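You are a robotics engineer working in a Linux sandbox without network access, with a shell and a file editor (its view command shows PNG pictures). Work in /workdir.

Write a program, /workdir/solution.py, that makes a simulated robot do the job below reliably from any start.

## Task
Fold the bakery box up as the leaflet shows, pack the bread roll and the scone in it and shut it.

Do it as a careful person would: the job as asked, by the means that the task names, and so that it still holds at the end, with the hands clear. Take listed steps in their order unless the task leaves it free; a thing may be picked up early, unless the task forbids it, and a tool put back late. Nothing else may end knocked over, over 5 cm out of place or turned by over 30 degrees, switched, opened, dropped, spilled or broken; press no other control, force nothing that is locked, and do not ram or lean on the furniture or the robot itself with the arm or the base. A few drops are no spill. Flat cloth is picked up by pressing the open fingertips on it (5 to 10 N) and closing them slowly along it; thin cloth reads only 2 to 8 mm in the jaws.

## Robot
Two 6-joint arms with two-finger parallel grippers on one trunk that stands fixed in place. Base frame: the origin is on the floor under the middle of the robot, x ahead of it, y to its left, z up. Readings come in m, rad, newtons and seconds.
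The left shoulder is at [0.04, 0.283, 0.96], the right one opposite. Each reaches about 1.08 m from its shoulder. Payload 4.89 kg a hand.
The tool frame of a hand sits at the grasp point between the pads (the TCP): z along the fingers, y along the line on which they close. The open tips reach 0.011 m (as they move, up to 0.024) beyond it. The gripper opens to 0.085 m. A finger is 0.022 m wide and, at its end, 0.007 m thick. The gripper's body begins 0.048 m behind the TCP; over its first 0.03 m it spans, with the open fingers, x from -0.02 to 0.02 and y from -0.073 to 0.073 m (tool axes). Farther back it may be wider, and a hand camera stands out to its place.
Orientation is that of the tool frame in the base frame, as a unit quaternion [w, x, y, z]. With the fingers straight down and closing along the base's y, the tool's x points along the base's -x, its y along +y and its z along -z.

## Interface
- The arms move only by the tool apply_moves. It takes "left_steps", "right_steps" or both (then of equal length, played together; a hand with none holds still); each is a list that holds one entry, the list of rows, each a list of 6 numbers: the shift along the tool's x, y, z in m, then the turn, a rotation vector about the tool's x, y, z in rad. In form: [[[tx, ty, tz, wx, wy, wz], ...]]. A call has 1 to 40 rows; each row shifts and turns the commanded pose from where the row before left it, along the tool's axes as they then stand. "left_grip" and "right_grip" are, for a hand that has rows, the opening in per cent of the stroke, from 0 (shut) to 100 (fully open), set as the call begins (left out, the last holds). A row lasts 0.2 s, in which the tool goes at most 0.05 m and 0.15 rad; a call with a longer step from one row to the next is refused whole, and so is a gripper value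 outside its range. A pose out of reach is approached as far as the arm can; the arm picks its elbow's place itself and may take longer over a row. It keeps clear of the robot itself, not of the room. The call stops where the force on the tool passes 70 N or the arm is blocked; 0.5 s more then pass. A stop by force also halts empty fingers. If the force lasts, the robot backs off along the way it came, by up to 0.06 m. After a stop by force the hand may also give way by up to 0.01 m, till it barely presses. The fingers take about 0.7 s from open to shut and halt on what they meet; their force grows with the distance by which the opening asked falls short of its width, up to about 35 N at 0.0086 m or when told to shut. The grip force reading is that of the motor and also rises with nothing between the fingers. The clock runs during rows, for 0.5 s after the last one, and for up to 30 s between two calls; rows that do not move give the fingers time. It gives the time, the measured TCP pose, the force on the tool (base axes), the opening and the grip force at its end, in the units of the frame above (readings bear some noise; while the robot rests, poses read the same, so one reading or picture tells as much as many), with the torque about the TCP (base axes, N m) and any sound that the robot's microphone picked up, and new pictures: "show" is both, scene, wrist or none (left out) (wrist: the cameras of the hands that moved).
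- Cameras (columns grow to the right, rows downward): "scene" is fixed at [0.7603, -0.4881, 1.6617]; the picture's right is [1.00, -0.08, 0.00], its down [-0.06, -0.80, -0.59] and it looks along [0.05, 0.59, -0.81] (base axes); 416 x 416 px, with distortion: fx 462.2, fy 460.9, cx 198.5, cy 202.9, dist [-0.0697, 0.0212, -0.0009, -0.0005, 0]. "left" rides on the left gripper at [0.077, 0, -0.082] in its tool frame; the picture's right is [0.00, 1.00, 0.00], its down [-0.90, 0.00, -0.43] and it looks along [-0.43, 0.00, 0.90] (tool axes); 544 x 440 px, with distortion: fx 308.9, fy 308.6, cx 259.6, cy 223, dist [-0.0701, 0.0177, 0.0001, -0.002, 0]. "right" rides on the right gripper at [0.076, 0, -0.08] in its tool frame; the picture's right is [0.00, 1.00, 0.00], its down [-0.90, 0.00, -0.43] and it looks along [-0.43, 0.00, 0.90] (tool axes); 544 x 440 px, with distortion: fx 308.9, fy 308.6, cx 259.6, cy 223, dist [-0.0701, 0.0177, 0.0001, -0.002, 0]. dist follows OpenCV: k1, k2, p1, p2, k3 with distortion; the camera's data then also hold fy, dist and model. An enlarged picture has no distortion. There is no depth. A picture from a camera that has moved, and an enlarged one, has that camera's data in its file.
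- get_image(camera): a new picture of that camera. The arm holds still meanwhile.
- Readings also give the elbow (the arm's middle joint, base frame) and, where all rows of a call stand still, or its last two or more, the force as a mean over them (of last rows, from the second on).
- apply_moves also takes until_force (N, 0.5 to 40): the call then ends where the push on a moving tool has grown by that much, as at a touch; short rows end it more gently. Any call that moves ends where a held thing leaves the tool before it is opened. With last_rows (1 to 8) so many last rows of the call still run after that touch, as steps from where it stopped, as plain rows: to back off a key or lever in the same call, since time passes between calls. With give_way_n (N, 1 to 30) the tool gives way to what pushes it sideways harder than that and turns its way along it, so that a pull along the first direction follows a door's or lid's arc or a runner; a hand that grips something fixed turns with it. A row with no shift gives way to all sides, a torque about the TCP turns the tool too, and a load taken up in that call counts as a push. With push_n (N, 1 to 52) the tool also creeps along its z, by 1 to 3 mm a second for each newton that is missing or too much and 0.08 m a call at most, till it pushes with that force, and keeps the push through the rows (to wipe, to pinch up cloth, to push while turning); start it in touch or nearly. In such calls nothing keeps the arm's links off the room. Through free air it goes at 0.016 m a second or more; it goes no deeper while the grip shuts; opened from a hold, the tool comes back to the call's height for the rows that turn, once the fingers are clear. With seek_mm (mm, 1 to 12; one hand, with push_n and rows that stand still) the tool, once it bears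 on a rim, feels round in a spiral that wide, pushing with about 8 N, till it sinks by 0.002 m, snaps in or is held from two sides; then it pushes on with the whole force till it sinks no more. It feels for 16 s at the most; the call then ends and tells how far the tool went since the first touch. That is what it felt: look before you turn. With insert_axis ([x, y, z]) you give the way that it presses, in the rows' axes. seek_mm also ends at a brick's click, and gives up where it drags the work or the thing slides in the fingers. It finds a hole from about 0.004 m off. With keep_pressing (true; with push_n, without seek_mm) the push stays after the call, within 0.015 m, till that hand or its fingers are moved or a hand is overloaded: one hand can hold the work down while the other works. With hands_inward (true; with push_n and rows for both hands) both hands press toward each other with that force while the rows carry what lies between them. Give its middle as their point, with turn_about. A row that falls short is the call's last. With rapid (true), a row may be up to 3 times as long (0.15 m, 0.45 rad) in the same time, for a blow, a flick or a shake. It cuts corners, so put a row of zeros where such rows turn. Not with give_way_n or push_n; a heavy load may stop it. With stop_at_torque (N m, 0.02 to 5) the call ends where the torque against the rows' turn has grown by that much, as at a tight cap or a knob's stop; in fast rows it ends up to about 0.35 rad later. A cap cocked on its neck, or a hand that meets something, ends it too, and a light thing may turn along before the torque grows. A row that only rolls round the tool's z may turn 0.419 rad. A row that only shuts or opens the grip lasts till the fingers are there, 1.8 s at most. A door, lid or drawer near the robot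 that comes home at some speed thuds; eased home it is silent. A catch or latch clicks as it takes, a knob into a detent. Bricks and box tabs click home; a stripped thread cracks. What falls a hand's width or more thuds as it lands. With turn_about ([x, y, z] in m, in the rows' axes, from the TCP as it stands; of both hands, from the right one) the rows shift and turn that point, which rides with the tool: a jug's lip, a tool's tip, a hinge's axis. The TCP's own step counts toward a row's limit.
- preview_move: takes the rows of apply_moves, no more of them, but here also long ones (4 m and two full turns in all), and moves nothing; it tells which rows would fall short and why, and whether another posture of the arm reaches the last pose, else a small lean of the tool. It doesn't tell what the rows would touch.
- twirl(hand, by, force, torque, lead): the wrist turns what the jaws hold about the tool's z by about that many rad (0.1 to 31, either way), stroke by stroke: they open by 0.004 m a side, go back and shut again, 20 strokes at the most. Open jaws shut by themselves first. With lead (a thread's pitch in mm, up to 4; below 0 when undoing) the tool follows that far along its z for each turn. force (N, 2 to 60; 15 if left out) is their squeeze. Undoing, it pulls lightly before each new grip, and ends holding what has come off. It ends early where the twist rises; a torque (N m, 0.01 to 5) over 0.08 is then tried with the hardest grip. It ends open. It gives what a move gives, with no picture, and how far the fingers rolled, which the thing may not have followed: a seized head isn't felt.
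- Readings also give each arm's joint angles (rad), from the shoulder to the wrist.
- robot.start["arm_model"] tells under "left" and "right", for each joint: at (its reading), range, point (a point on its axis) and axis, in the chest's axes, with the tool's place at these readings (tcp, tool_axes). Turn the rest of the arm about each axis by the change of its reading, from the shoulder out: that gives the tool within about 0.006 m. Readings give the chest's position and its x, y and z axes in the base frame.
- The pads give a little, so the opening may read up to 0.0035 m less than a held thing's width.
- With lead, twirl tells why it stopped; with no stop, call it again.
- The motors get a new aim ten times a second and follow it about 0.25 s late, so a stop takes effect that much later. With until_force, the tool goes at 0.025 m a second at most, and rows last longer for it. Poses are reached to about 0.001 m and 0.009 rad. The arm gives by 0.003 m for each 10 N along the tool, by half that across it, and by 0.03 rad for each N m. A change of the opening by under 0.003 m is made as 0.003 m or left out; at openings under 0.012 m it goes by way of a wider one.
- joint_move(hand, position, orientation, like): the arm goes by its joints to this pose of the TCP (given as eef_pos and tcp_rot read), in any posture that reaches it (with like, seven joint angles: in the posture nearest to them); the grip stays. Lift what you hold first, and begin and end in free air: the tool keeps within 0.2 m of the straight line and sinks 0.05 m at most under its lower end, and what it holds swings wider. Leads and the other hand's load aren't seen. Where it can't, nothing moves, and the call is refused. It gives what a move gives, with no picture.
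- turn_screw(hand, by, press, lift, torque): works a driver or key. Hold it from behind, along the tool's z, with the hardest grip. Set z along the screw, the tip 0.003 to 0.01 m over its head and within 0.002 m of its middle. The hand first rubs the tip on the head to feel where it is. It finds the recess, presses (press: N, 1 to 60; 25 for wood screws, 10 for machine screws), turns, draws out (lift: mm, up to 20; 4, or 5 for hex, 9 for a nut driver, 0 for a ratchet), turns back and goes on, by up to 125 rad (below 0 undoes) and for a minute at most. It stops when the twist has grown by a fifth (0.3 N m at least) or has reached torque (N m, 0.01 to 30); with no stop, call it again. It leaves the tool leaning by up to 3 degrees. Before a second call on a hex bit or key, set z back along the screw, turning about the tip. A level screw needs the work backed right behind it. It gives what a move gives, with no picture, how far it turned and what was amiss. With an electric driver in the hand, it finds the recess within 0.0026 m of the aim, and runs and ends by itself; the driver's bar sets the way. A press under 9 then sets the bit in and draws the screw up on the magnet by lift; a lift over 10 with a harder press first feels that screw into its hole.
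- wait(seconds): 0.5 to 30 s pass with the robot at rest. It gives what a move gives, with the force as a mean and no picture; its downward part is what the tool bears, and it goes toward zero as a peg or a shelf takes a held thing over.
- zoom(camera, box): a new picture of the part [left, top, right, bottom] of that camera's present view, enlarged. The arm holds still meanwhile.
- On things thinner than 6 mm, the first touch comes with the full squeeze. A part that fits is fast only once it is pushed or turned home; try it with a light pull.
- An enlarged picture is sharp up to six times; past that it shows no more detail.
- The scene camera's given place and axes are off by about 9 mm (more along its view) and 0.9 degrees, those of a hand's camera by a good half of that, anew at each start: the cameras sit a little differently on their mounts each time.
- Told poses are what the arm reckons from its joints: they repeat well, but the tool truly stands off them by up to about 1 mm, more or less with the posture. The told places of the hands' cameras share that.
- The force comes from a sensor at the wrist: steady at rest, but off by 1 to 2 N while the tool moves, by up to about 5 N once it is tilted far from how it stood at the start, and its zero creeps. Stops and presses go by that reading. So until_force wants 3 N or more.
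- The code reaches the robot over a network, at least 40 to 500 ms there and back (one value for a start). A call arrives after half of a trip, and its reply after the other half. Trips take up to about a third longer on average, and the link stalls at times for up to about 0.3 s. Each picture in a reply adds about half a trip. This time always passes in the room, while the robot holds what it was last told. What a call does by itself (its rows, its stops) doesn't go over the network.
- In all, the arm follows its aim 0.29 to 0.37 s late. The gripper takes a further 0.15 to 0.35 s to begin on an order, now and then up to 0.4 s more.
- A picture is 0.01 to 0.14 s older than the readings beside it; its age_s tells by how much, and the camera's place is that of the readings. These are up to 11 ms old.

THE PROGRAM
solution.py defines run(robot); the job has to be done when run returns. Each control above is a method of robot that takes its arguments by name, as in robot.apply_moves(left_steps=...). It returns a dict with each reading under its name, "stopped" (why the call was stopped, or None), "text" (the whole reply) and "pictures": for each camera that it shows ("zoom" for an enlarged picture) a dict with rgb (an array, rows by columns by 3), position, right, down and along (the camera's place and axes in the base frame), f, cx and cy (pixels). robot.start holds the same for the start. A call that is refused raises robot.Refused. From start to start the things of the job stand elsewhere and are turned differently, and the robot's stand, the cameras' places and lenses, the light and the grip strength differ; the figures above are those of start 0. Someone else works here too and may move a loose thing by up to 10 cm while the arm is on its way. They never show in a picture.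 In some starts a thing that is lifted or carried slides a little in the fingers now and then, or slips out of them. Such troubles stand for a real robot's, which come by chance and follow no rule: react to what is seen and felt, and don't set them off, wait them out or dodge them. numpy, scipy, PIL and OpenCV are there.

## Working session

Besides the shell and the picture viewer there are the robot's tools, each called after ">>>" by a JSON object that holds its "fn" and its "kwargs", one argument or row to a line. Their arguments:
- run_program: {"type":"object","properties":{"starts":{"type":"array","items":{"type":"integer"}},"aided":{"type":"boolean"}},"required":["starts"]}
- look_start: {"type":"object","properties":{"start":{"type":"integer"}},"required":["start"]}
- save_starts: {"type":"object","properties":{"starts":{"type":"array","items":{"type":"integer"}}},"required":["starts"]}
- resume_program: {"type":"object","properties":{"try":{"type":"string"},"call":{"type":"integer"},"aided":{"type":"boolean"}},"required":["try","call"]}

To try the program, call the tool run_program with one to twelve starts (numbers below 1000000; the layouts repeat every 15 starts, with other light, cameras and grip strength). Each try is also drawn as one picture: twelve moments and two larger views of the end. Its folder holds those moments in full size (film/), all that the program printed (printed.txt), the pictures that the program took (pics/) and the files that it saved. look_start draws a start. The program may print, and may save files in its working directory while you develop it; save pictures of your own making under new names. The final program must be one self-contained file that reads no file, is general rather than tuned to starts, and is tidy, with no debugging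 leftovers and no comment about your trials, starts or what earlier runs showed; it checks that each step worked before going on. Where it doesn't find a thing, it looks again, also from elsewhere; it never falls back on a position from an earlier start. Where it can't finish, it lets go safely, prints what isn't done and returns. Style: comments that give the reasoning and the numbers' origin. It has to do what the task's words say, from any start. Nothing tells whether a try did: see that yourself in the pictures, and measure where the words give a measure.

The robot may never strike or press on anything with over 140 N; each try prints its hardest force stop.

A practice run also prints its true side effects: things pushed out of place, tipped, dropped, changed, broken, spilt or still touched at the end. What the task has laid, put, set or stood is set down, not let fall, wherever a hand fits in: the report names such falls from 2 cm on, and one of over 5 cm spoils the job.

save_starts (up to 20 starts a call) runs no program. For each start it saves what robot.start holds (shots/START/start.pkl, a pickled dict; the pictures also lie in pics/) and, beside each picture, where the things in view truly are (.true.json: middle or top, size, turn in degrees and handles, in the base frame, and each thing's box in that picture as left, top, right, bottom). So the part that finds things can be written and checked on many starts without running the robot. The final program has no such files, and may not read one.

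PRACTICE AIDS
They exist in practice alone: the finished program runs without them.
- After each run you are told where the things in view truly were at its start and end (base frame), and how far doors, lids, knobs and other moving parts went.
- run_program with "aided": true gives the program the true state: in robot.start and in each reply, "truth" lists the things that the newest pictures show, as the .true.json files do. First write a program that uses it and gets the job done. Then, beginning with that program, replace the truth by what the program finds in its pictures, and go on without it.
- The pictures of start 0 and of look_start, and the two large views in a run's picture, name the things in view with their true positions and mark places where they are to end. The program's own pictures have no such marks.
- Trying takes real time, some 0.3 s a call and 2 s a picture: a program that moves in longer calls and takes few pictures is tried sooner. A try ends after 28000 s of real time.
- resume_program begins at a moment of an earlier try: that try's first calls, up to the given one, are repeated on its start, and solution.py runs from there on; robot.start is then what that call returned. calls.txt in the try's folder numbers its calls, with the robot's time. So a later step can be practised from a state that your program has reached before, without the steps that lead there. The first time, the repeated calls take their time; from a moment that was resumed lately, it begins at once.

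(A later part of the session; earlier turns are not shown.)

```bash
cd /workdir; ls; wc dev/*.py; cat dev/geo.py
```

```text
dev
mk.sh
pics
runs
shots
solution.py
start0
tools
  124   420  6840 dev/chk.py
   36    86  2085 dev/e1.py
   18    30   960 dev/e2.py
   25    55  1407 dev/e3.py
   19    46  1033 dev/e4.py
   16    32   904 dev/e5.py
   25    52  1302 dev/e6.py
   21    51  1056 dev/e7.py
   60   189  3157 dev/geo.py
  141   540  7313 dev/lib.py
    4    16   357 dev/main.py
   45   191  2568 dev/mock.py
  172   483 11069 dev/ops.py
  125   508  7367 dev/rt.py
  831  2699 47418 total
import numpy as np, cv2
from scipy.spatial.transform import Rotation as Rot
np.set_printoptions(precision=3, suppress=True, linewidth=200)
D = np.pi/180
def unit(v):
    v=np.asarray(v,float); return v/np.linalg.norm(v)
def pose(p,R=np.eye(3)):
    T=np.eye(4); T[:3,:3]=R; T[:3,3]=p; return T
def rot(axis,deg): return Rot.from_rotvec(unit(axis)*deg*D).as_matrix()
def turn(p,axis,deg):
    R=rot(axis,deg); p=np.asarray(p,float); return pose(p-R@p,R)
def ap(T,P): return np.asarray(P,float)@T[:3,:3].T+T[:3,3]
def frame(z,y=None,x=None):
    z=unit(z)
    if y is not None:
        y=np.asarray(y,float); y=unit(y-z*(y@z)); x=np.cross(y,z)
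    else:
        x=np.asarray(x,float); x=unit(x-z*(x@z)); y=np.cross(z,x)
    return np.stack([x,y,z],1)
def interp(A,B,t):
    w=Rot.from_matrix(A[:3,:3].T@B[:3,:3]).as_rotvec()
    return pose(A[:3,3]*(1-t)+B[:3,3]*t, A[:3,:3]@Rot.from_rotvec(w*t).as_matrix())
def gap(A,B):
    return np.linalg.norm(A[:3,3]-B[:3,3]), Rot.from_matrix(A[:3,:3].T@B[:3,:3]).magnitude()
MID=0.75
def _panels():
    sym=lambda h:h+[(-x,y) for x,y in h[::-1]]
    P={'base':(None,None,None,sym([(80.7,-51),(80.7,51)])),
       'F':('base',(0,-51),(-1,0),sym([(0,-94),(7.8,-97.2),(11,-105),(78.4,-105),(78.4,-51)])),
       'B':('base',(0,51),(1,0),sym([(78.4,51),(78.4,105.1)])),
       'lid':('B',(0,105.1),(1,0),sym([(72.6,105.1),(72.6,204.9)])),
       'tuck':('lid',(0,204.9),(1,0),sym([(68,204.9),(68,233.5),(65.3,243.5),(58,250.8),(48,253.5)]))}
    ear=[(78.4,52.5),(120,52.5),(124,56.5),(124,87),(100,101.5),(78.4,103)]
    for n,s in (('l',-1),('r',1)):
        m=lambda h,t=1:[(s*x,t*y) for x,y in h]
        P[n+'fe']=('F',(s*78.4,0),(0,-s),m(ear,-1)); P[n+'be']=('B',(s*78.4,0),(0,-s),m(ear))
        P[n+'ow']=('base',(s*80.7,0),(0,-s),m([(80.7,-50.5),(134.7,-50.5),(134.7,50.5),(80.7,50.5)]))
        P[n+'wt']=(n+'ow',(s*134.7,0),(0,-s),m([(134.7,-50.5),(139.5,-50.5),(139.5,50.5),(134.7,50.5)]))
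        P[n+'iw']=(n+'wt',(s*139.5,0),(0,-s),m([(139.5,-48),(192,-45),(192,45),(139.5,48)]))
        P[n+'lw']=('lid',(s*72.6,0),(0,-s),m([(72.6,107),(79,109),(86,113),(94,119),(103,129),(117,150),(117,184),(72.6,200)]))
    return P
PANELS=_panels()
def folded(a):
    """panel name -> pose of its flat coordinates (z=0 mid-plane) in the box frame"""
    T={'base':pose([0,0,MID])}
    for k,(par,p,ax,_) in PANELS.items():
        if par: T[k]=T[par]@turn([*p,0],[*ax,0],a.get(k,0))
    return T
def ext(w): return np.interp(w,[0,17,34,51,68,85],[24.2,24.6,23.4,21,17.2,11.1])
def tip(p,R,w=0,at=(0,0,0)):
    return pose(np.array(p,float)-R@(np.array(at,float)+[0,0,ext(w)]),R)
def corners(w=0,sides=(-1,1)):
    h=w/2
    return np.array([(x*a,s*(h+y),z) for s in sides for a in (-1,1) for x,y,z in ((11,0,0),(11,7,0),(7,13,-6))],float)
def touch(T,xy,R,w=0,gapmm=0,sides=(-1,1)):
    """tool pose whose fingertip touches the outer face of the panel with pose T, tip's middle over the flat point xy"""
    n=T[:3,2]; C=corners(w,sides); mid=np.array([0,np.mean(sides)*(w/2+3.5),0])
    reach=((C-mid)@R.T@n).max()
    return tip(ap(T,[*xy,-MID-reach-gapmm]),R,w,mid)
def shift(T,x=0,y=0,z=0): return pose([x,y,z])@T
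```

```bash
cd /workdir; cat dev/rt.py
```

```text
def row(A,B):
    M=np.linalg.inv(A)@B
    return [float(v) for v in np.r_[M[:3,3]/1000,Rot.from_matrix(M[:3,:3]).as_rotvec()]]
class Arm:
    J=[0,1,3,4,5,6]
    def __init__(s,start,h):
        m=start['arm_model'][h]; c=np.array(start['chest position'])
        s.at=np.array(m['at'])[s.J]; s.rng=np.array(m['range'])[s.J]
        s.pt=(np.array(m['point'])[s.J]+c)*1000; s.ax=np.array([unit(a) for a in np.array(m['axis'])[s.J]])
        s.T0=pose((np.array(m['tcp'])+c)*1000,frame(m['tool_axes'][2],y=m['tool_axes'][1]))
    def links(s,q):
        M=np.eye(4); out=[]
        Rs=Rot.from_rotvec(s.ax*(q-s.at)[:,None]).as_matrix()
        for R,p in zip(Rs,s.pt):
            M=M@pose(p-R@p,R); out.append(M)
        return out
    def fk(s,q): return s.links(q)[-1]@s.T0
    def ik(s,T,q,it=80):
        q=q.copy()
        for _ in range(it):
            L=s.links(q); E=L[-1]@s.T0
            e=np.r_[T[:3,3]-E[:3,3],300*Rot.from_matrix(T[:3,:3]@E[:3,:3].T).as_rotvec()]
            if np.linalg.norm(e)<0.1: break
            a=np.array([M[:3,:3]@x for M,x in zip(L,s.ax)]); p=np.array([ap(M,x) for M,x in zip(L,s.pt)])
            Jm=np.r_[np.cross(a,E[:3,3]-p).T,300*a.T]
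            d=Jm.T@np.linalg.solve(Jm@Jm.T+100*np.eye(6),e)
            q=q+d*min(1,0.3/np.abs(d).max()); q[:5]=np.clip(q[:5],s.rng[:5,0],s.rng[:5,1]); q[5]=(q[5]+np.pi)%(2*np.pi)-np.pi
        return q,np.linalg.norm(e)
HAND={-1:'left',1:'right'}
SH={'front wall':'F','back wall':'B','lid':'lid','tuck flap':'tuck'}
def short(k): return SH.get(k) or ''.join(w[0] for w in k.split())
class Bot:
    """hands are -1 (left), +1 (right); poses in mm, box frame s.B"""
    def __init__(s,robot):
        s.r=robot; s.last=robot.start; s.truth={}; s.keys=set(robot.start); s.B=np.eye(4); s.w={}
        st=robot.start if 'arm_model' in robot.start else __import__('pickle').load(open('/workdir/shots/14/start.pkl','rb'))
        s.arm={h:Arm(st,HAND[h]) for h in HAND}
        s.note(robot.start); s.C={h:s.base(h) for h in HAND}
        if robot.start['time_s']>0.5:
            S=__import__('pickle').load(open('/workdir/dev/state.pkl','rb')); s.C=S['C']; s.B=S['B']; s.truth={**S['truth'],**s.truth}
    def save(s,name):
        __import__('pickle').dump({'C':s.C,'B':s.B,'truth':s.truth},open(name+'.pkl','wb'))
        print('== saved',name,'t=%.1f'%s.last['time_s'])
    def note(s,rep):
        if 'left_eef_pos' in rep: s.last=rep
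        t=rep.get('truth')
        if t:
            for th in (t['things'] if isinstance(t,dict) else t): s.truth[th['name']]=th
        for l in rep.get('text','').split('\n'):
            if any(k in l.lower() for k in ('click','thud','crack','sound','heard','slip','microph')): print('   !!',l[:200])
        for k in rep:
            if k not in s.keys: s.keys.add(k); s.keys_new(k,rep)
        return rep
    def keys_new(s,k,rep):
        if not any(x in k for x in ('mean force','stopped in row','joints allow','times;')): print('   key',k,str(rep[k])[:80])
    def base(s,h):
        q=s.last[HAND[h]+'_tcp_rot']
        return pose(np.array(s.last[HAND[h]+'_eef_pos'])*1000,Rot.from_quat([q[1],q[2],q[3],q[0]]).as_matrix())
    def T(s,h): return np.linalg.inv(s.B)@s.base(h)
    def aim(s,h): return np.linalg.inv(s.B)@s.C[h]
    def F(s,h): return s.B[:3,:3].T@np.array(s.last.get(HAND[h]+'_mean force',s.last[HAND[h]+'_contact_force']))
    def W(s,h): return s.last[HAND[h]+'_gripper_width']*1000
    def go(s,paths,step=40,turn=0.13,grip={},hold=0,**kw):
        paths={h:[s.B@T for T in (p if isinstance(p,list) else [p])] for h,p in paths.items()}
        n=max(len(p) for p in paths.values())
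        cur={h:s.C[h] for h in paths}; seq={h:[] for h in paths}
        for i in range(n):
            tg={h:p[min(i,len(p)-1)] for h,p in paths.items()}
            k=1
            for h in paths:
                d,a=gap(cur[h],tg[h]); k=max(k,int(np.ceil(d/step)),int(np.ceil(a/turn)))
            for h in paths:
                seq[h]+=[interp(cur[h],tg[h],(j+1)/k) for j in range(k)]; cur[h]=tg[h]
        for h in paths: seq[h]+=[cur[h]]*hold
        N=len(seq[h]); i=0
        while i<N:
            a=dict(kw)
            if i+40<N: a.pop('show',None)
            for h in paths:
                P=[s.C[h]]+seq[h][i:i+40]; s.C[h]=P[-1]
                a[HAND[h]+'_steps']=[[row(P[j],P[j+1]) for j in range(len(P)-1)]]
                if h in grip: a[HAND[h]+'_grip']=grip[h]/0.85
            rep=s.note(s.r.apply_moves(**a))
            if rep['stopped']:
                idle={h:s.aim(h) for h in HAND if h not in paths}
                for h in HAND: s.C[h]=s.base(h)
                if 'left the tool' in rep['stopped']:
                    print('   (left the tool)')
                    i+=int(rep['stopped'].split('row ')[1].split()[0])-1
                    Bi=np.linalg.inv(s.B)
                    return s.go({**idle,**{h:[Bi@T for T in seq[h][i:]] for h in paths}},step+1,turn+0.01,grip,0,**kw)
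                if 'as much as was asked' not in rep['stopped']: print('   stopped:',rep['stopped'])
                break
            i+=40
        for h in paths:
            d,a=gap(s.base(h),s.C[h])
            if (d>4 and np.linalg.norm(s.F(h))<4) or a>0.04: print('   OFF',h,round(d,1),round(a,3),[l for l in rep['text'].split(chr(10)) if ': [' not in l and len(l)>40])
            if d>40: raise SystemExit('off')
        return rep
    def travel(s,goals,**kw):
        out={}
        for h,T in goals.items():
            A=s.arm[h]; q0=np.array(s.last[HAND[h]+'_joint angles'])[Arm.J]; q1,e=A.ik(s.B@T,q0)
            if e>1 or abs(q1[5])>3.04: print('   travel: bad ik',h,q1,e)
            T0=s.aim(h); n=max(1,int(np.abs(q1-q0)[3:].max()/0.5)+1)
            out[h]=(T0,T,q0,q1,n)
        n=max(o[4] for o in out.values()); Ri=s.B[:3,:3].T
        return s.go({h:[pose(T0[:3,3]+(T[:3,3]-T0[:3,3])*k/n,Ri@s.arm[h].fk(q0+(q1-q0)*k/n)[:3,:3]) for k in range(1,n)]+[T] for h,(T0,T,q0,q1,_) in out.items()},**kw)
    def expect(s,**k): pass
    def grip(s,h,w,hold=4,**kw): return s.go({h:s.aim(h)},grip={h:w},hold=hold,**kw)
    def wait(s,t): return s.note(s.r.wait(seconds=t))
    def truebox(s):
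        b=s.truth['bakery box']
        return pose([b['centre'][0]*1000,b['centre'][1]*1000,740],rot([0,0,1],b['yaw']))
    def angles(s):
        return {short(k[11:]):v['now'] for k,v in s.truth.items() if 'now' in v}
    def rep(s,tag,*hs):
        bx=s.truth['bakery box']; c=ap(np.linalg.inv(s.B),np.array(bx['centre'])*1000)
        f=lambda v,n=1:' '.join('%.*f'%(n,x) for x in v)
        t=''.join(' %s[%s] F[%s] w%.1f'%(HAND[h][0].upper(),f(ap(s.T(h),[0,0,ext(s.W(h))]),0),f(s.F(h)),s.W(h)) for h in hs)
        print(tag+t,'|',' '.join('%s%.0f'%(k,v) for k,v in sorted(s.angles().items()) if abs(v)>1.6 and not (k[1:] in ('be','fe','ow','iw','wt') and abs(v-90)<2)),'| box',f(c,0),'y%.0f'%(bx['yaw']-np.arctan2(s.B[1,0],s.B[0,0])/D),'t%s'%bx['tilt'],flush=True)
    def snap(s,half=190,at=(0,20,50)):
        c=s.r.start.get('pictures',{}).get('scene') or __import__('pickle').load(open('/workdir/shots/14/start.pkl','rb'))['pictures']['scene']
        d=ap(s.B,at)/1000-c['position']; z=d@c['along']; u=c['cx']+c['f']*(d@c['right'])/z; v=c['cy']+c['f']*(d@c['down'])/z; r=c['f']*half/1000/z
        s.note(s.r.zoom(camera='scene',box=[int(max(0,u-r)),int(max(0,v-r)),int(min(415,u+r)),int(min(415,v+r))]))
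```

```bash
cd /workdir; cat dev/ops.py; cat dev/main.py
```

```text
EDGE=-25
def lean(s,t,x=(0,-1,0)):
    """tool whose body lies toward t (x mirrored for side s) from its tip"""
    return frame([-s*t[0],-t[1],-t[2]],x=[s*x[0],x[1],x[2]])
def drag(b,h,goal):
    R=frame([0,0,-1],x=[0,-1,0])
    for k in range(3):
        b.B=b.truebox(); G=np.linalg.inv(b.B)@goal; d,a=gap(G,np.eye(4))
        if d<2.5 and a<1.5*D: break
        b.travel({h:tip([0,10,15],R,76)},grip={h:76})
        P=tip([0,10,1.5-6],R,76); b.go({h:P},step=5,hold=1); b.rep('pressed',h)
        b.go({h:G@P},step=10,turn=0.04,hold=1); b.rep('dragged',h)
        b.go({h:shift(G@P,z=25)})
    b.B=b.truebox()
def pin(x,y,tilt,w=68,z=0):
    return tip([x,y,1.5+z],lean(1,(0,-np.sin(tilt*D),np.cos(tilt*D))),w,at=(11,0,0))
def key(K,a):
    K=np.array(K,float); return [np.interp(a,K[:,0],K[:,i]) for i in range(1,K.shape[1])]
def sweep(s,panel,K,a,rest={},rock=0,off=0):
    k=key(K,a+rock); T=rocked(rock)@folded({**rest,panel:a})[panel]
    return touch(T,(s*k[0],k[1]),lean(s,k[2:5],k[5:8] or T[:3,2]*[s,1,1]),gapmm=off)
def rocked(a): return turn([0,EDGE,0],[1,0,0],a)
KB=[(45,45,91,0.71,0.48,0.5,0,-0.7,0.7),(65,45,93,0.71,0.46,0.52,0,-0.9,0.4),(90,45,93,0.68,0.4,0.6,0,-1,0),(120,45,93,0.62,0.35,0.7,0,-1,0),(146,45,93,0.66,0.25,0.7,0,-1,0)]
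KF=[(-20,45,-85,0.4,-0.58,0.7,0.5,0.5,0),(45,45,-90,0.4,-0.58,0.7,0.5,0.5,0),(90,45,-93,0.45,-0.4,0.8,0.5,0.5,0),(146,45,-93,0.5,-0.2,0.84,0.5,0.5,0)]
def clamp(z,a=0): return rocked(a)@tip([20,-10,1.5+z],lean(1,(0.34,0,0.94),(-1,0,0)),62,at=(-11,0,0))
def back_wall(b):
    s=-1; P=lambda a,r=0,off=0:sweep(s,'B',KB,a,rock=r,off=off)
    out=P(0,45,20)@pose([0,0,-110])
    b.go({s:shift(b.aim(s),z=80)})
    b.travel({s:out},grip={s:0})
    b.travel({1:clamp(60)},grip={1:62})
    b.go({1:clamp(5)})
    b.go({1:[clamp(-5)]+[clamp(-5,a) for a in np.linspace(0,45,12)]},step=4,hold=2); b.rep('rocked',1)
    b.go({s:[P(0,45,20),P(0,45,9)]},step=20,hold=2); b.rep('under',s)
    for R in ((45,30),(30,15),(15,0)):
        R=np.linspace(*R,5)
        b.go({1:[clamp(-8+r/15,r) for r in R],s:[P(70-r*70/45,r) for r in R]},hold=2); b.rep('rock %d'%R[-1],1,s)
    def arc(*A,**kw):
        for a0,a1 in zip(A,A[1:]):
            b.go({s:[P(a) for a in np.linspace(a0,a1,2+int(abs(a1-a0)/6))]},step=10,hold=2); b.rep('B %d'%a1,s)
    arc(70,82); b.wait(5); arc(82,55)
    b.go({s:P(45,0,14)}); b.rep('back',s)
    b.go({1:clamp(30)}); b.rep('free',1)
    b.travel({1:pin(0,-3,45,z=25)},grip={1:68}); b.go({1:pin(0,-3,45,z=-9)},step=5,hold=2); b.rep('pinned',1,s)
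    arc(55,90,153)
    b.wait(12); b.rep('dwelt',s,1)
    arc(153,80); b.expect(B=85,lid=-10)
    b.go({s:shift(b.aim(s),s*100,10,40)}); b.rep('away',1)
def arc(b,s,P,*A,tag='',step=10,d=8):
    for a0,a1 in zip(A,A[1:]):
        b.go({s:[P(a) for a in np.linspace(a0,a1,2+int(abs(a1-a0)/d))]},step=step,hold=2); b.rep('%s %d'%(tag,a1),s)
KF=[(0,40,-90,0,-0.55,0.83,1,0,0),(45,40,-90,0.05,-0.55,0.83,1,0,0),(90,45,-93,0.25,-0.4,0.88,1,0,0),(146,48,-93,0.45,-0.2,0.87,1,0,0)]
pinB=lambda z:pin(42,10,10,50,z)
def pinC(s,z): return tip([s*55,-3,1.5+z],lean(s,(0.26,0,0.966),(1,0,0)),28,at=(11,0,0))
def front_wall(b):
    s=-1; P=lambda a:sweep(s,'F',KF,a)
    b.go({1:pin(0,-3,45,z=15)}); b.go({1:pinB(15)},grip={1:50}); b.go({1:pinB(-9)},step=5,hold=1)
    b.go({s:shift(b.aim(s),0,0,50)})
    b.travel({s:shift(P(0),0,-32,70)}); b.go({s:[shift(P(0),0,-32,-28),shift(P(0),0,-5,-28)]}); b.rep('under',s,1)
    b.go({s:P(0)},step=8,hold=2); b.rep('up',s)
    arc(b,s,P,0,150,tag='F'); b.wait(12); b.rep('dwelt',s)
    arc(b,s,P,150,70); b.go({s:shift(b.aim(s),0,-15,60)})
KE={'fe':[(0,108,-66,0.3,-0.28,0.91,0,-1,0),(160,108,-66,0.35,-0.2,0.91,0,-1,0)],
    'be':[(0,108,66,0.72,0.2,0.66,0,-1,0),(45,108,66,0.72,0.1,0.68,0,-1,0),(90,108,66,0.6,-0.15,0.78,0,-1,0),(160,108,66,0.42,-0.3,0.85,0,-1,0)]}
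def ears(b,s):
    n='lr'[s>0]; st={'F':85,'B':83}
    for e in ('be','fe'):
        P=lambda a,off=0:sweep(s,n+e,KE[e],a,st,off=off)
        b.go({s:shift(b.aim(s),z=max(0,110-b.aim(s)[2,3]))})
        out=P(0,12)@pose([0,0,-70])
        b.travel({s:shift(out,z=120-out[2,3])},grip={s:0}); b.go({s:[out,P(0,12),P(0)]})
        arc(b,s,P,0,152,tag=n+e); b.wait(5); arc(b,s,P,152,65); b.expect(**{n+e:88})
        b.go({s:P(65)@pose([0,0,-70])})
def hold_base(b,s):
    b.go({s:shift(b.aim(s),z=max(0,110-b.aim(s)[2,3]))})
    b.travel({s:pinC(s,90)},grip={s:28}); b.go({s:pinC(s,5)}); b.go({s:pinC(s,-9)},step=5,hold=1); b.rep('held',s)
def tilt_out(s,t,f=0): return lean(s,(np.sin(t*D),-np.tan(f*D),np.cos(t*D)))
def side_pose(s,ow,roll,r,y,t,w,f=0,off=0):
    n='lr'[s>0]; T=folded({n+'ow':ow,n+'wt':roll/2,n+'iw':roll/2})[n+'iw']
    return touch(T,(s*(139.5+r),y),tilt_out(s,t,f),w,off,sides=(s,))
def cup(s,roll,r,t,c=1.0):
    n='lr'[s>0]; T=folded({n+'ow':90,n+'wt':roll/2,n+'iw':roll/2})[n+'iw']
    Q=ap(T,[s*(139.5+r),0,-MID]); w=(81.45+c-s*Q[0])/np.cos(t*D)
    return tip(Q,tilt_out(s,t),w,at=(0,s*w/2,0)),w
def up(b,s,z=110): b.go({s:shift(b.aim(s),z=max(0,z-b.aim(s)[2,3]))})
def repush(b,s):
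    for n,K,a0,d in (('F',KF,62,(20,-30,50)),('B',KB,62,(110,10,30))):
        P=lambda a,off=0:sweep(s,n,K,a,off=off)
        up(b,s); out=shift(P(a0),s*d[0],d[1],d[2])
        b.travel({s:shift(out,z=max(0,120-out[2,3]))},grip={s:0}); b.go({s:[out,P(a0)]}); b.rep('at',s)
        arc(b,s,P,a0,94,tag=n); b.wait(2); arc(b,s,P,94,75); b.expect(**{n:87}); b.go({s:out})
def side_wall(b,s):
    n='lr'[s>0]
    def lift(ow,y,t,f): return tip([s*(74.5+111.3*np.cos(ow*D)),y,111.3*np.sin(ow*D)-33],tilt_out(s,t,f))
    T0=lift(0,-44,35,8)
    up(b,s); b.travel({s:shift(T0,s*30,0,120)},grip={s:0})
    b.go({s:shift(T0,s*30)}); b.go({s:T0},step=10,hold=1); b.rep('under',s)
    b.go({s:[lift(*k) for k in ((10,-44,35,8),(20,-44,37,8),(28,-40,40,6),(37,-20,43,3))]+[side_pose(s,45,0,28,0,45,0)]},step=10,hold=1); b.rep('45',s)
    b.go({s:side_pose(s,50,0,28,0,45,48)},grip={s:48},step=8,hold=2)
    K=[(60,0,32,45),(75,0,36,45),(90,0,38,45),(90,15,38,45),(90,30,36,45),(90,45,34,45),(90,60,32,45),(90,75,30,45),(90,90,29,45),(90,100,31,40),(90,110,35,35),(90,122,42,25)]
    b.go({s:[side_pose(s,ow,roll,r,0,t,48) for ow,roll,r,t in K]},step=8,hold=2); b.rep('rolled',s)
    for roll,t in ((135,20),(145,15),(155,10),(165,5),(173,0),(180,0)):
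        T,w=cup(s,roll,41,t); b.go({s:T},step=4,turn=0.05,grip={s:w},hold=3); b.rep('cup%d'%roll,s)
    b.expect(**{n+'ow':90,n+'wt':90,n+'iw':90})
    b.grip(s,3)
    b.rep('w3',s); b.grip(s,30); b.rep('open',s)
def straddle(s,z): return tip([s*78.3,-5,1.5+z],lean(s,(0,-0.1,1)),30,at=(11,0,0))
def hold_side(b,s):
    up(b,s); b.travel({s:straddle(s,70)},grip={s:30}); b.go({s:straddle(s,5)}); b.go({s:straddle(s,-9)},step=5,hold=1); b.rep('held',s)
DOWN=lambda yaw=0:rot([0,0,1],yaw)@frame([0,0,-1],x=[0,-1,0])
def top_press(b,s):
    P=lambda z:tip([s*78,0,55.5+z],DOWN())
    b.go({s:P(25)},grip={s:0},hold=2); b.go({s:[P(2),P(-5)]},step=4,hold=2); b.rep('top',s); b.go({s:P(25)}); b.rep('top off',s)
LID={'B':90,'lid':0}
def lid_grip(s,u,w=0,lid=0):
    T=folded({**LID,'lid':lid})['lid']
    return tip(ap(T,[s*25,105.1+u,0]),frame(-T[:3,1],x=[s,0,0]),w)
def hold_lid(b,s):
    up(b,s,150); b.travel({s:shift(lid_grip(s,155),y=35)},grip={s:80}); b.go({s:[shift(lid_grip(s,120),y=35),shift(lid_grip(s,105),y=25)]},step=25)
    b.go({s:[shift(lid_grip(s,105),y=-8),shift(lid_grip(s,80),y=-8)]},grip={s:22},step=12); b.expect(lid=0,B=90)
    b.go({s:lid_grip(s,80)},grip={s:0},hold=3); b.rep('lid held',s)
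def free_lid(b,s):
    b.grip(s,40); b.go({s:lid_grip(s,160)},step=25); b.go({s:shift(b.aim(s),s*170,-60,0)})
KW=[(0,104,163,0.82,0.3,0.48,0,-1,0),(45,104,163,0.85,0.1,0.52,0,-1,0),(90,104,163,0.8,-0.25,0.55,0,-1,0),(165,104,163,0.6,-0.6,0.53,0,-1,0)]
def wing(b,s):
    n='lr'[s>0]+'lw'; P=lambda a,off=0:sweep(s,n,KW,a,LID,off=off)
    out=shift(P(0,12),s*50,0,20)
    b.travel({s:shift(out,z=60)},grip={s:0}); b.go({s:[out,P(0,12),P(0)]})
    arc(b,s,P,0,90,163,tag=n); b.wait(5); arc(b,s,P,163,70); b.expect(**{n:95}); b.go({s:P(70)@pose([0,0,-70])})
def rim(s,z): return tip([s*76.5,-10,58+z],lean(s,(0.47,0,0.88),(1,0,0)),50,at=(-11,0,0))
def hold_rim(b,s):
    b.travel({s:shift(rim(s,30),s*25)},grip={s:50}); b.go({s:rim(s,4)},step=15); b.go({s:rim(s,-7)},step=4,hold=1); b.rep('rim',s)
def flap_grip(lid,a,d=16,w=6):
    T=folded({**LID,'lid':lid,'tuck':a})['tuck']
    return tip(ap(T,[25,204.9+d,0]),frame(-T[:3,1],x=[1,0,0]),w)
def flap(b):
    s=1; b.grip(s,6); b.go({s:flap_grip(0,0)},step=15)
    b.go({s:[flap_grip(-30*k,112*k) for k in np.linspace(0,1,15)]},hold=1); b.rep('flap',s); b.wait(4)
    b.go({s:[flap_grip(-30+14*k,112-50*k) for k in np.linspace(0,1,7)]}); b.rep('flap back',s); b.expect(tuck=62,lid=-13)
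    b.grip(s,30); b.go({s:b.aim(s)@pose([0,0,-50])}); b.rep('flap free',s)
WV=30
def vcup(lid,a,d,tilt,w=WV,x=20):
    """front fingertip's pad edge on the flap's outer face, d from its crease"""
    T=folded({**LID,'lid':lid,'tuck':a})['tuck']
    R=lean(1,(0,-np.sin(tilt*D),np.cos(tilt*D)),(1,0,0)); sg=-np.sign(R[1,1])
    return touch(T,(x,204.9+d),R,w,sides=(sg,))
def tuck(b):
    s=1; R=lean(1,(0,0,1),(1,0,0)); sg=-np.sign(R[1,1]); at=(0,sg*(WV/2+3.5),0)
    P=lambda y,z:tip([20,y,z],R,WV,at)
    b.travel({s:P(40,215)},grip={s:WV}); b.go({s:[P(125,215),P(125,132)]}); b.rep('behind',s,-1)
    b.go({s:[P(60,134),P(20,132)]},step=12,hold=1); b.rep('wipe',s,-1)
    b.go({s:[P(-15,126),vcup(46,62,20,-8)]},step=10,hold=1); b.rep('over',s)
    b.go({s:[vcup(46+6*k,62+48*k,20+5*k,-8+25*k) for k in np.linspace(0,1,8)]},step=8,hold=1); b.rep('cupped',s,-1)
    Q=lambda l,t:tip(ap(folded({**LID,'lid':l})['lid'],[20,204.9-25,-MID]),lean(1,(0,-np.sin(t*D),np.cos(t*D)),(1,0,0)),WV,(0,-sg*WV/2,0))
    b.go({s:[Q(l,l-35) for l in np.linspace(53,62,4)]},step=6,hold=1); b.rep('entering',s)
    b.go({s:[Q(l,l-35) for l in np.linspace(64,70,4)]},step=6,hold=1); b.rep('entered',s)
    b.go({s:[Q(72,24),Q(76,12),Q(83,3),Q(90,-2)]},step=6,turn=0.07,hold=1); b.rep('shut',s)
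    b.go({s:shift(b.aim(s),z=-3)},hold=1); b.rep('pressed',s); b.wait(12); b.rep('dwelt',s)
    b.go({s:shift(b.aim(s),z=40)},step=5,hold=3); b.rep('released',s)
def pack(b,name,at,yaw,test=False):
    s=1; th=b.truth[name]; c=ap(np.linalg.inv(b.B),np.array(th['centre'])*1000); wd=th['size'][0]*1000
    P=lambda z:tip([c[0],c[1],24+z],DOWN(),wd)
    up(b,s,160); b.travel({s:P(140)},grip={s:80}); b.go({s:P(45)},show='wrist'); b.go({s:P(0)},step=15,hold=1)
    w=wd+9
    while w>wd-12:
        r=b.grip(s,w,hold=5); f=r['right_finger_force']; print('  cmd %.1f w %.1f f %.1f'%(w,b.W(s),f),b.F(s))
        if f>2.5: break
        w-=3.1
    b.go({s:P(90)},step=15,hold=3,show='wrist'); print('lifted',b.F(s),b.W(s),b.last['right_finger_force'],b.truth[name]['centre'])
    Q=lambda z:tip([*at,15.5+z],DOWN(yaw),wd)
    b.go({s:[shift(P(90),y=at[1]-c[1]),Q(100)]},step=25); b.go({s:Q(5)},step=15); b.go({s:Q(0)},step=3,hold=2); b.rep('down',s)
    b.grip(s,w+7); b.go({s:Q(100)},step=15,show='wrist'); print(name,ap(np.linalg.inv(b.B),np.array(b.truth[name]['centre'])*1000)); b.rep('packed',s)
def run(robot):
    b=Bot(robot); b.rep('start',-1); b.C[-1]=b.base(-1); b.go({-1:shift(b.aim(-1),z=12)}); b.go({-1:rim(-1,10)}); b.B=b.truebox(); b.go({-1:rim(-1,4)}); b.go({-1:rim(-1,-7)},step=4,hold=1)
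    tuck(b)
    b.go({-1:rim(-1,40)},step=10); b.go({1:shift(b.aim(1),100,-30,60),-1:shift(b.aim(-1),-100,-30,40)}); b.wait(10); b.rep('end'); b.snap()
```

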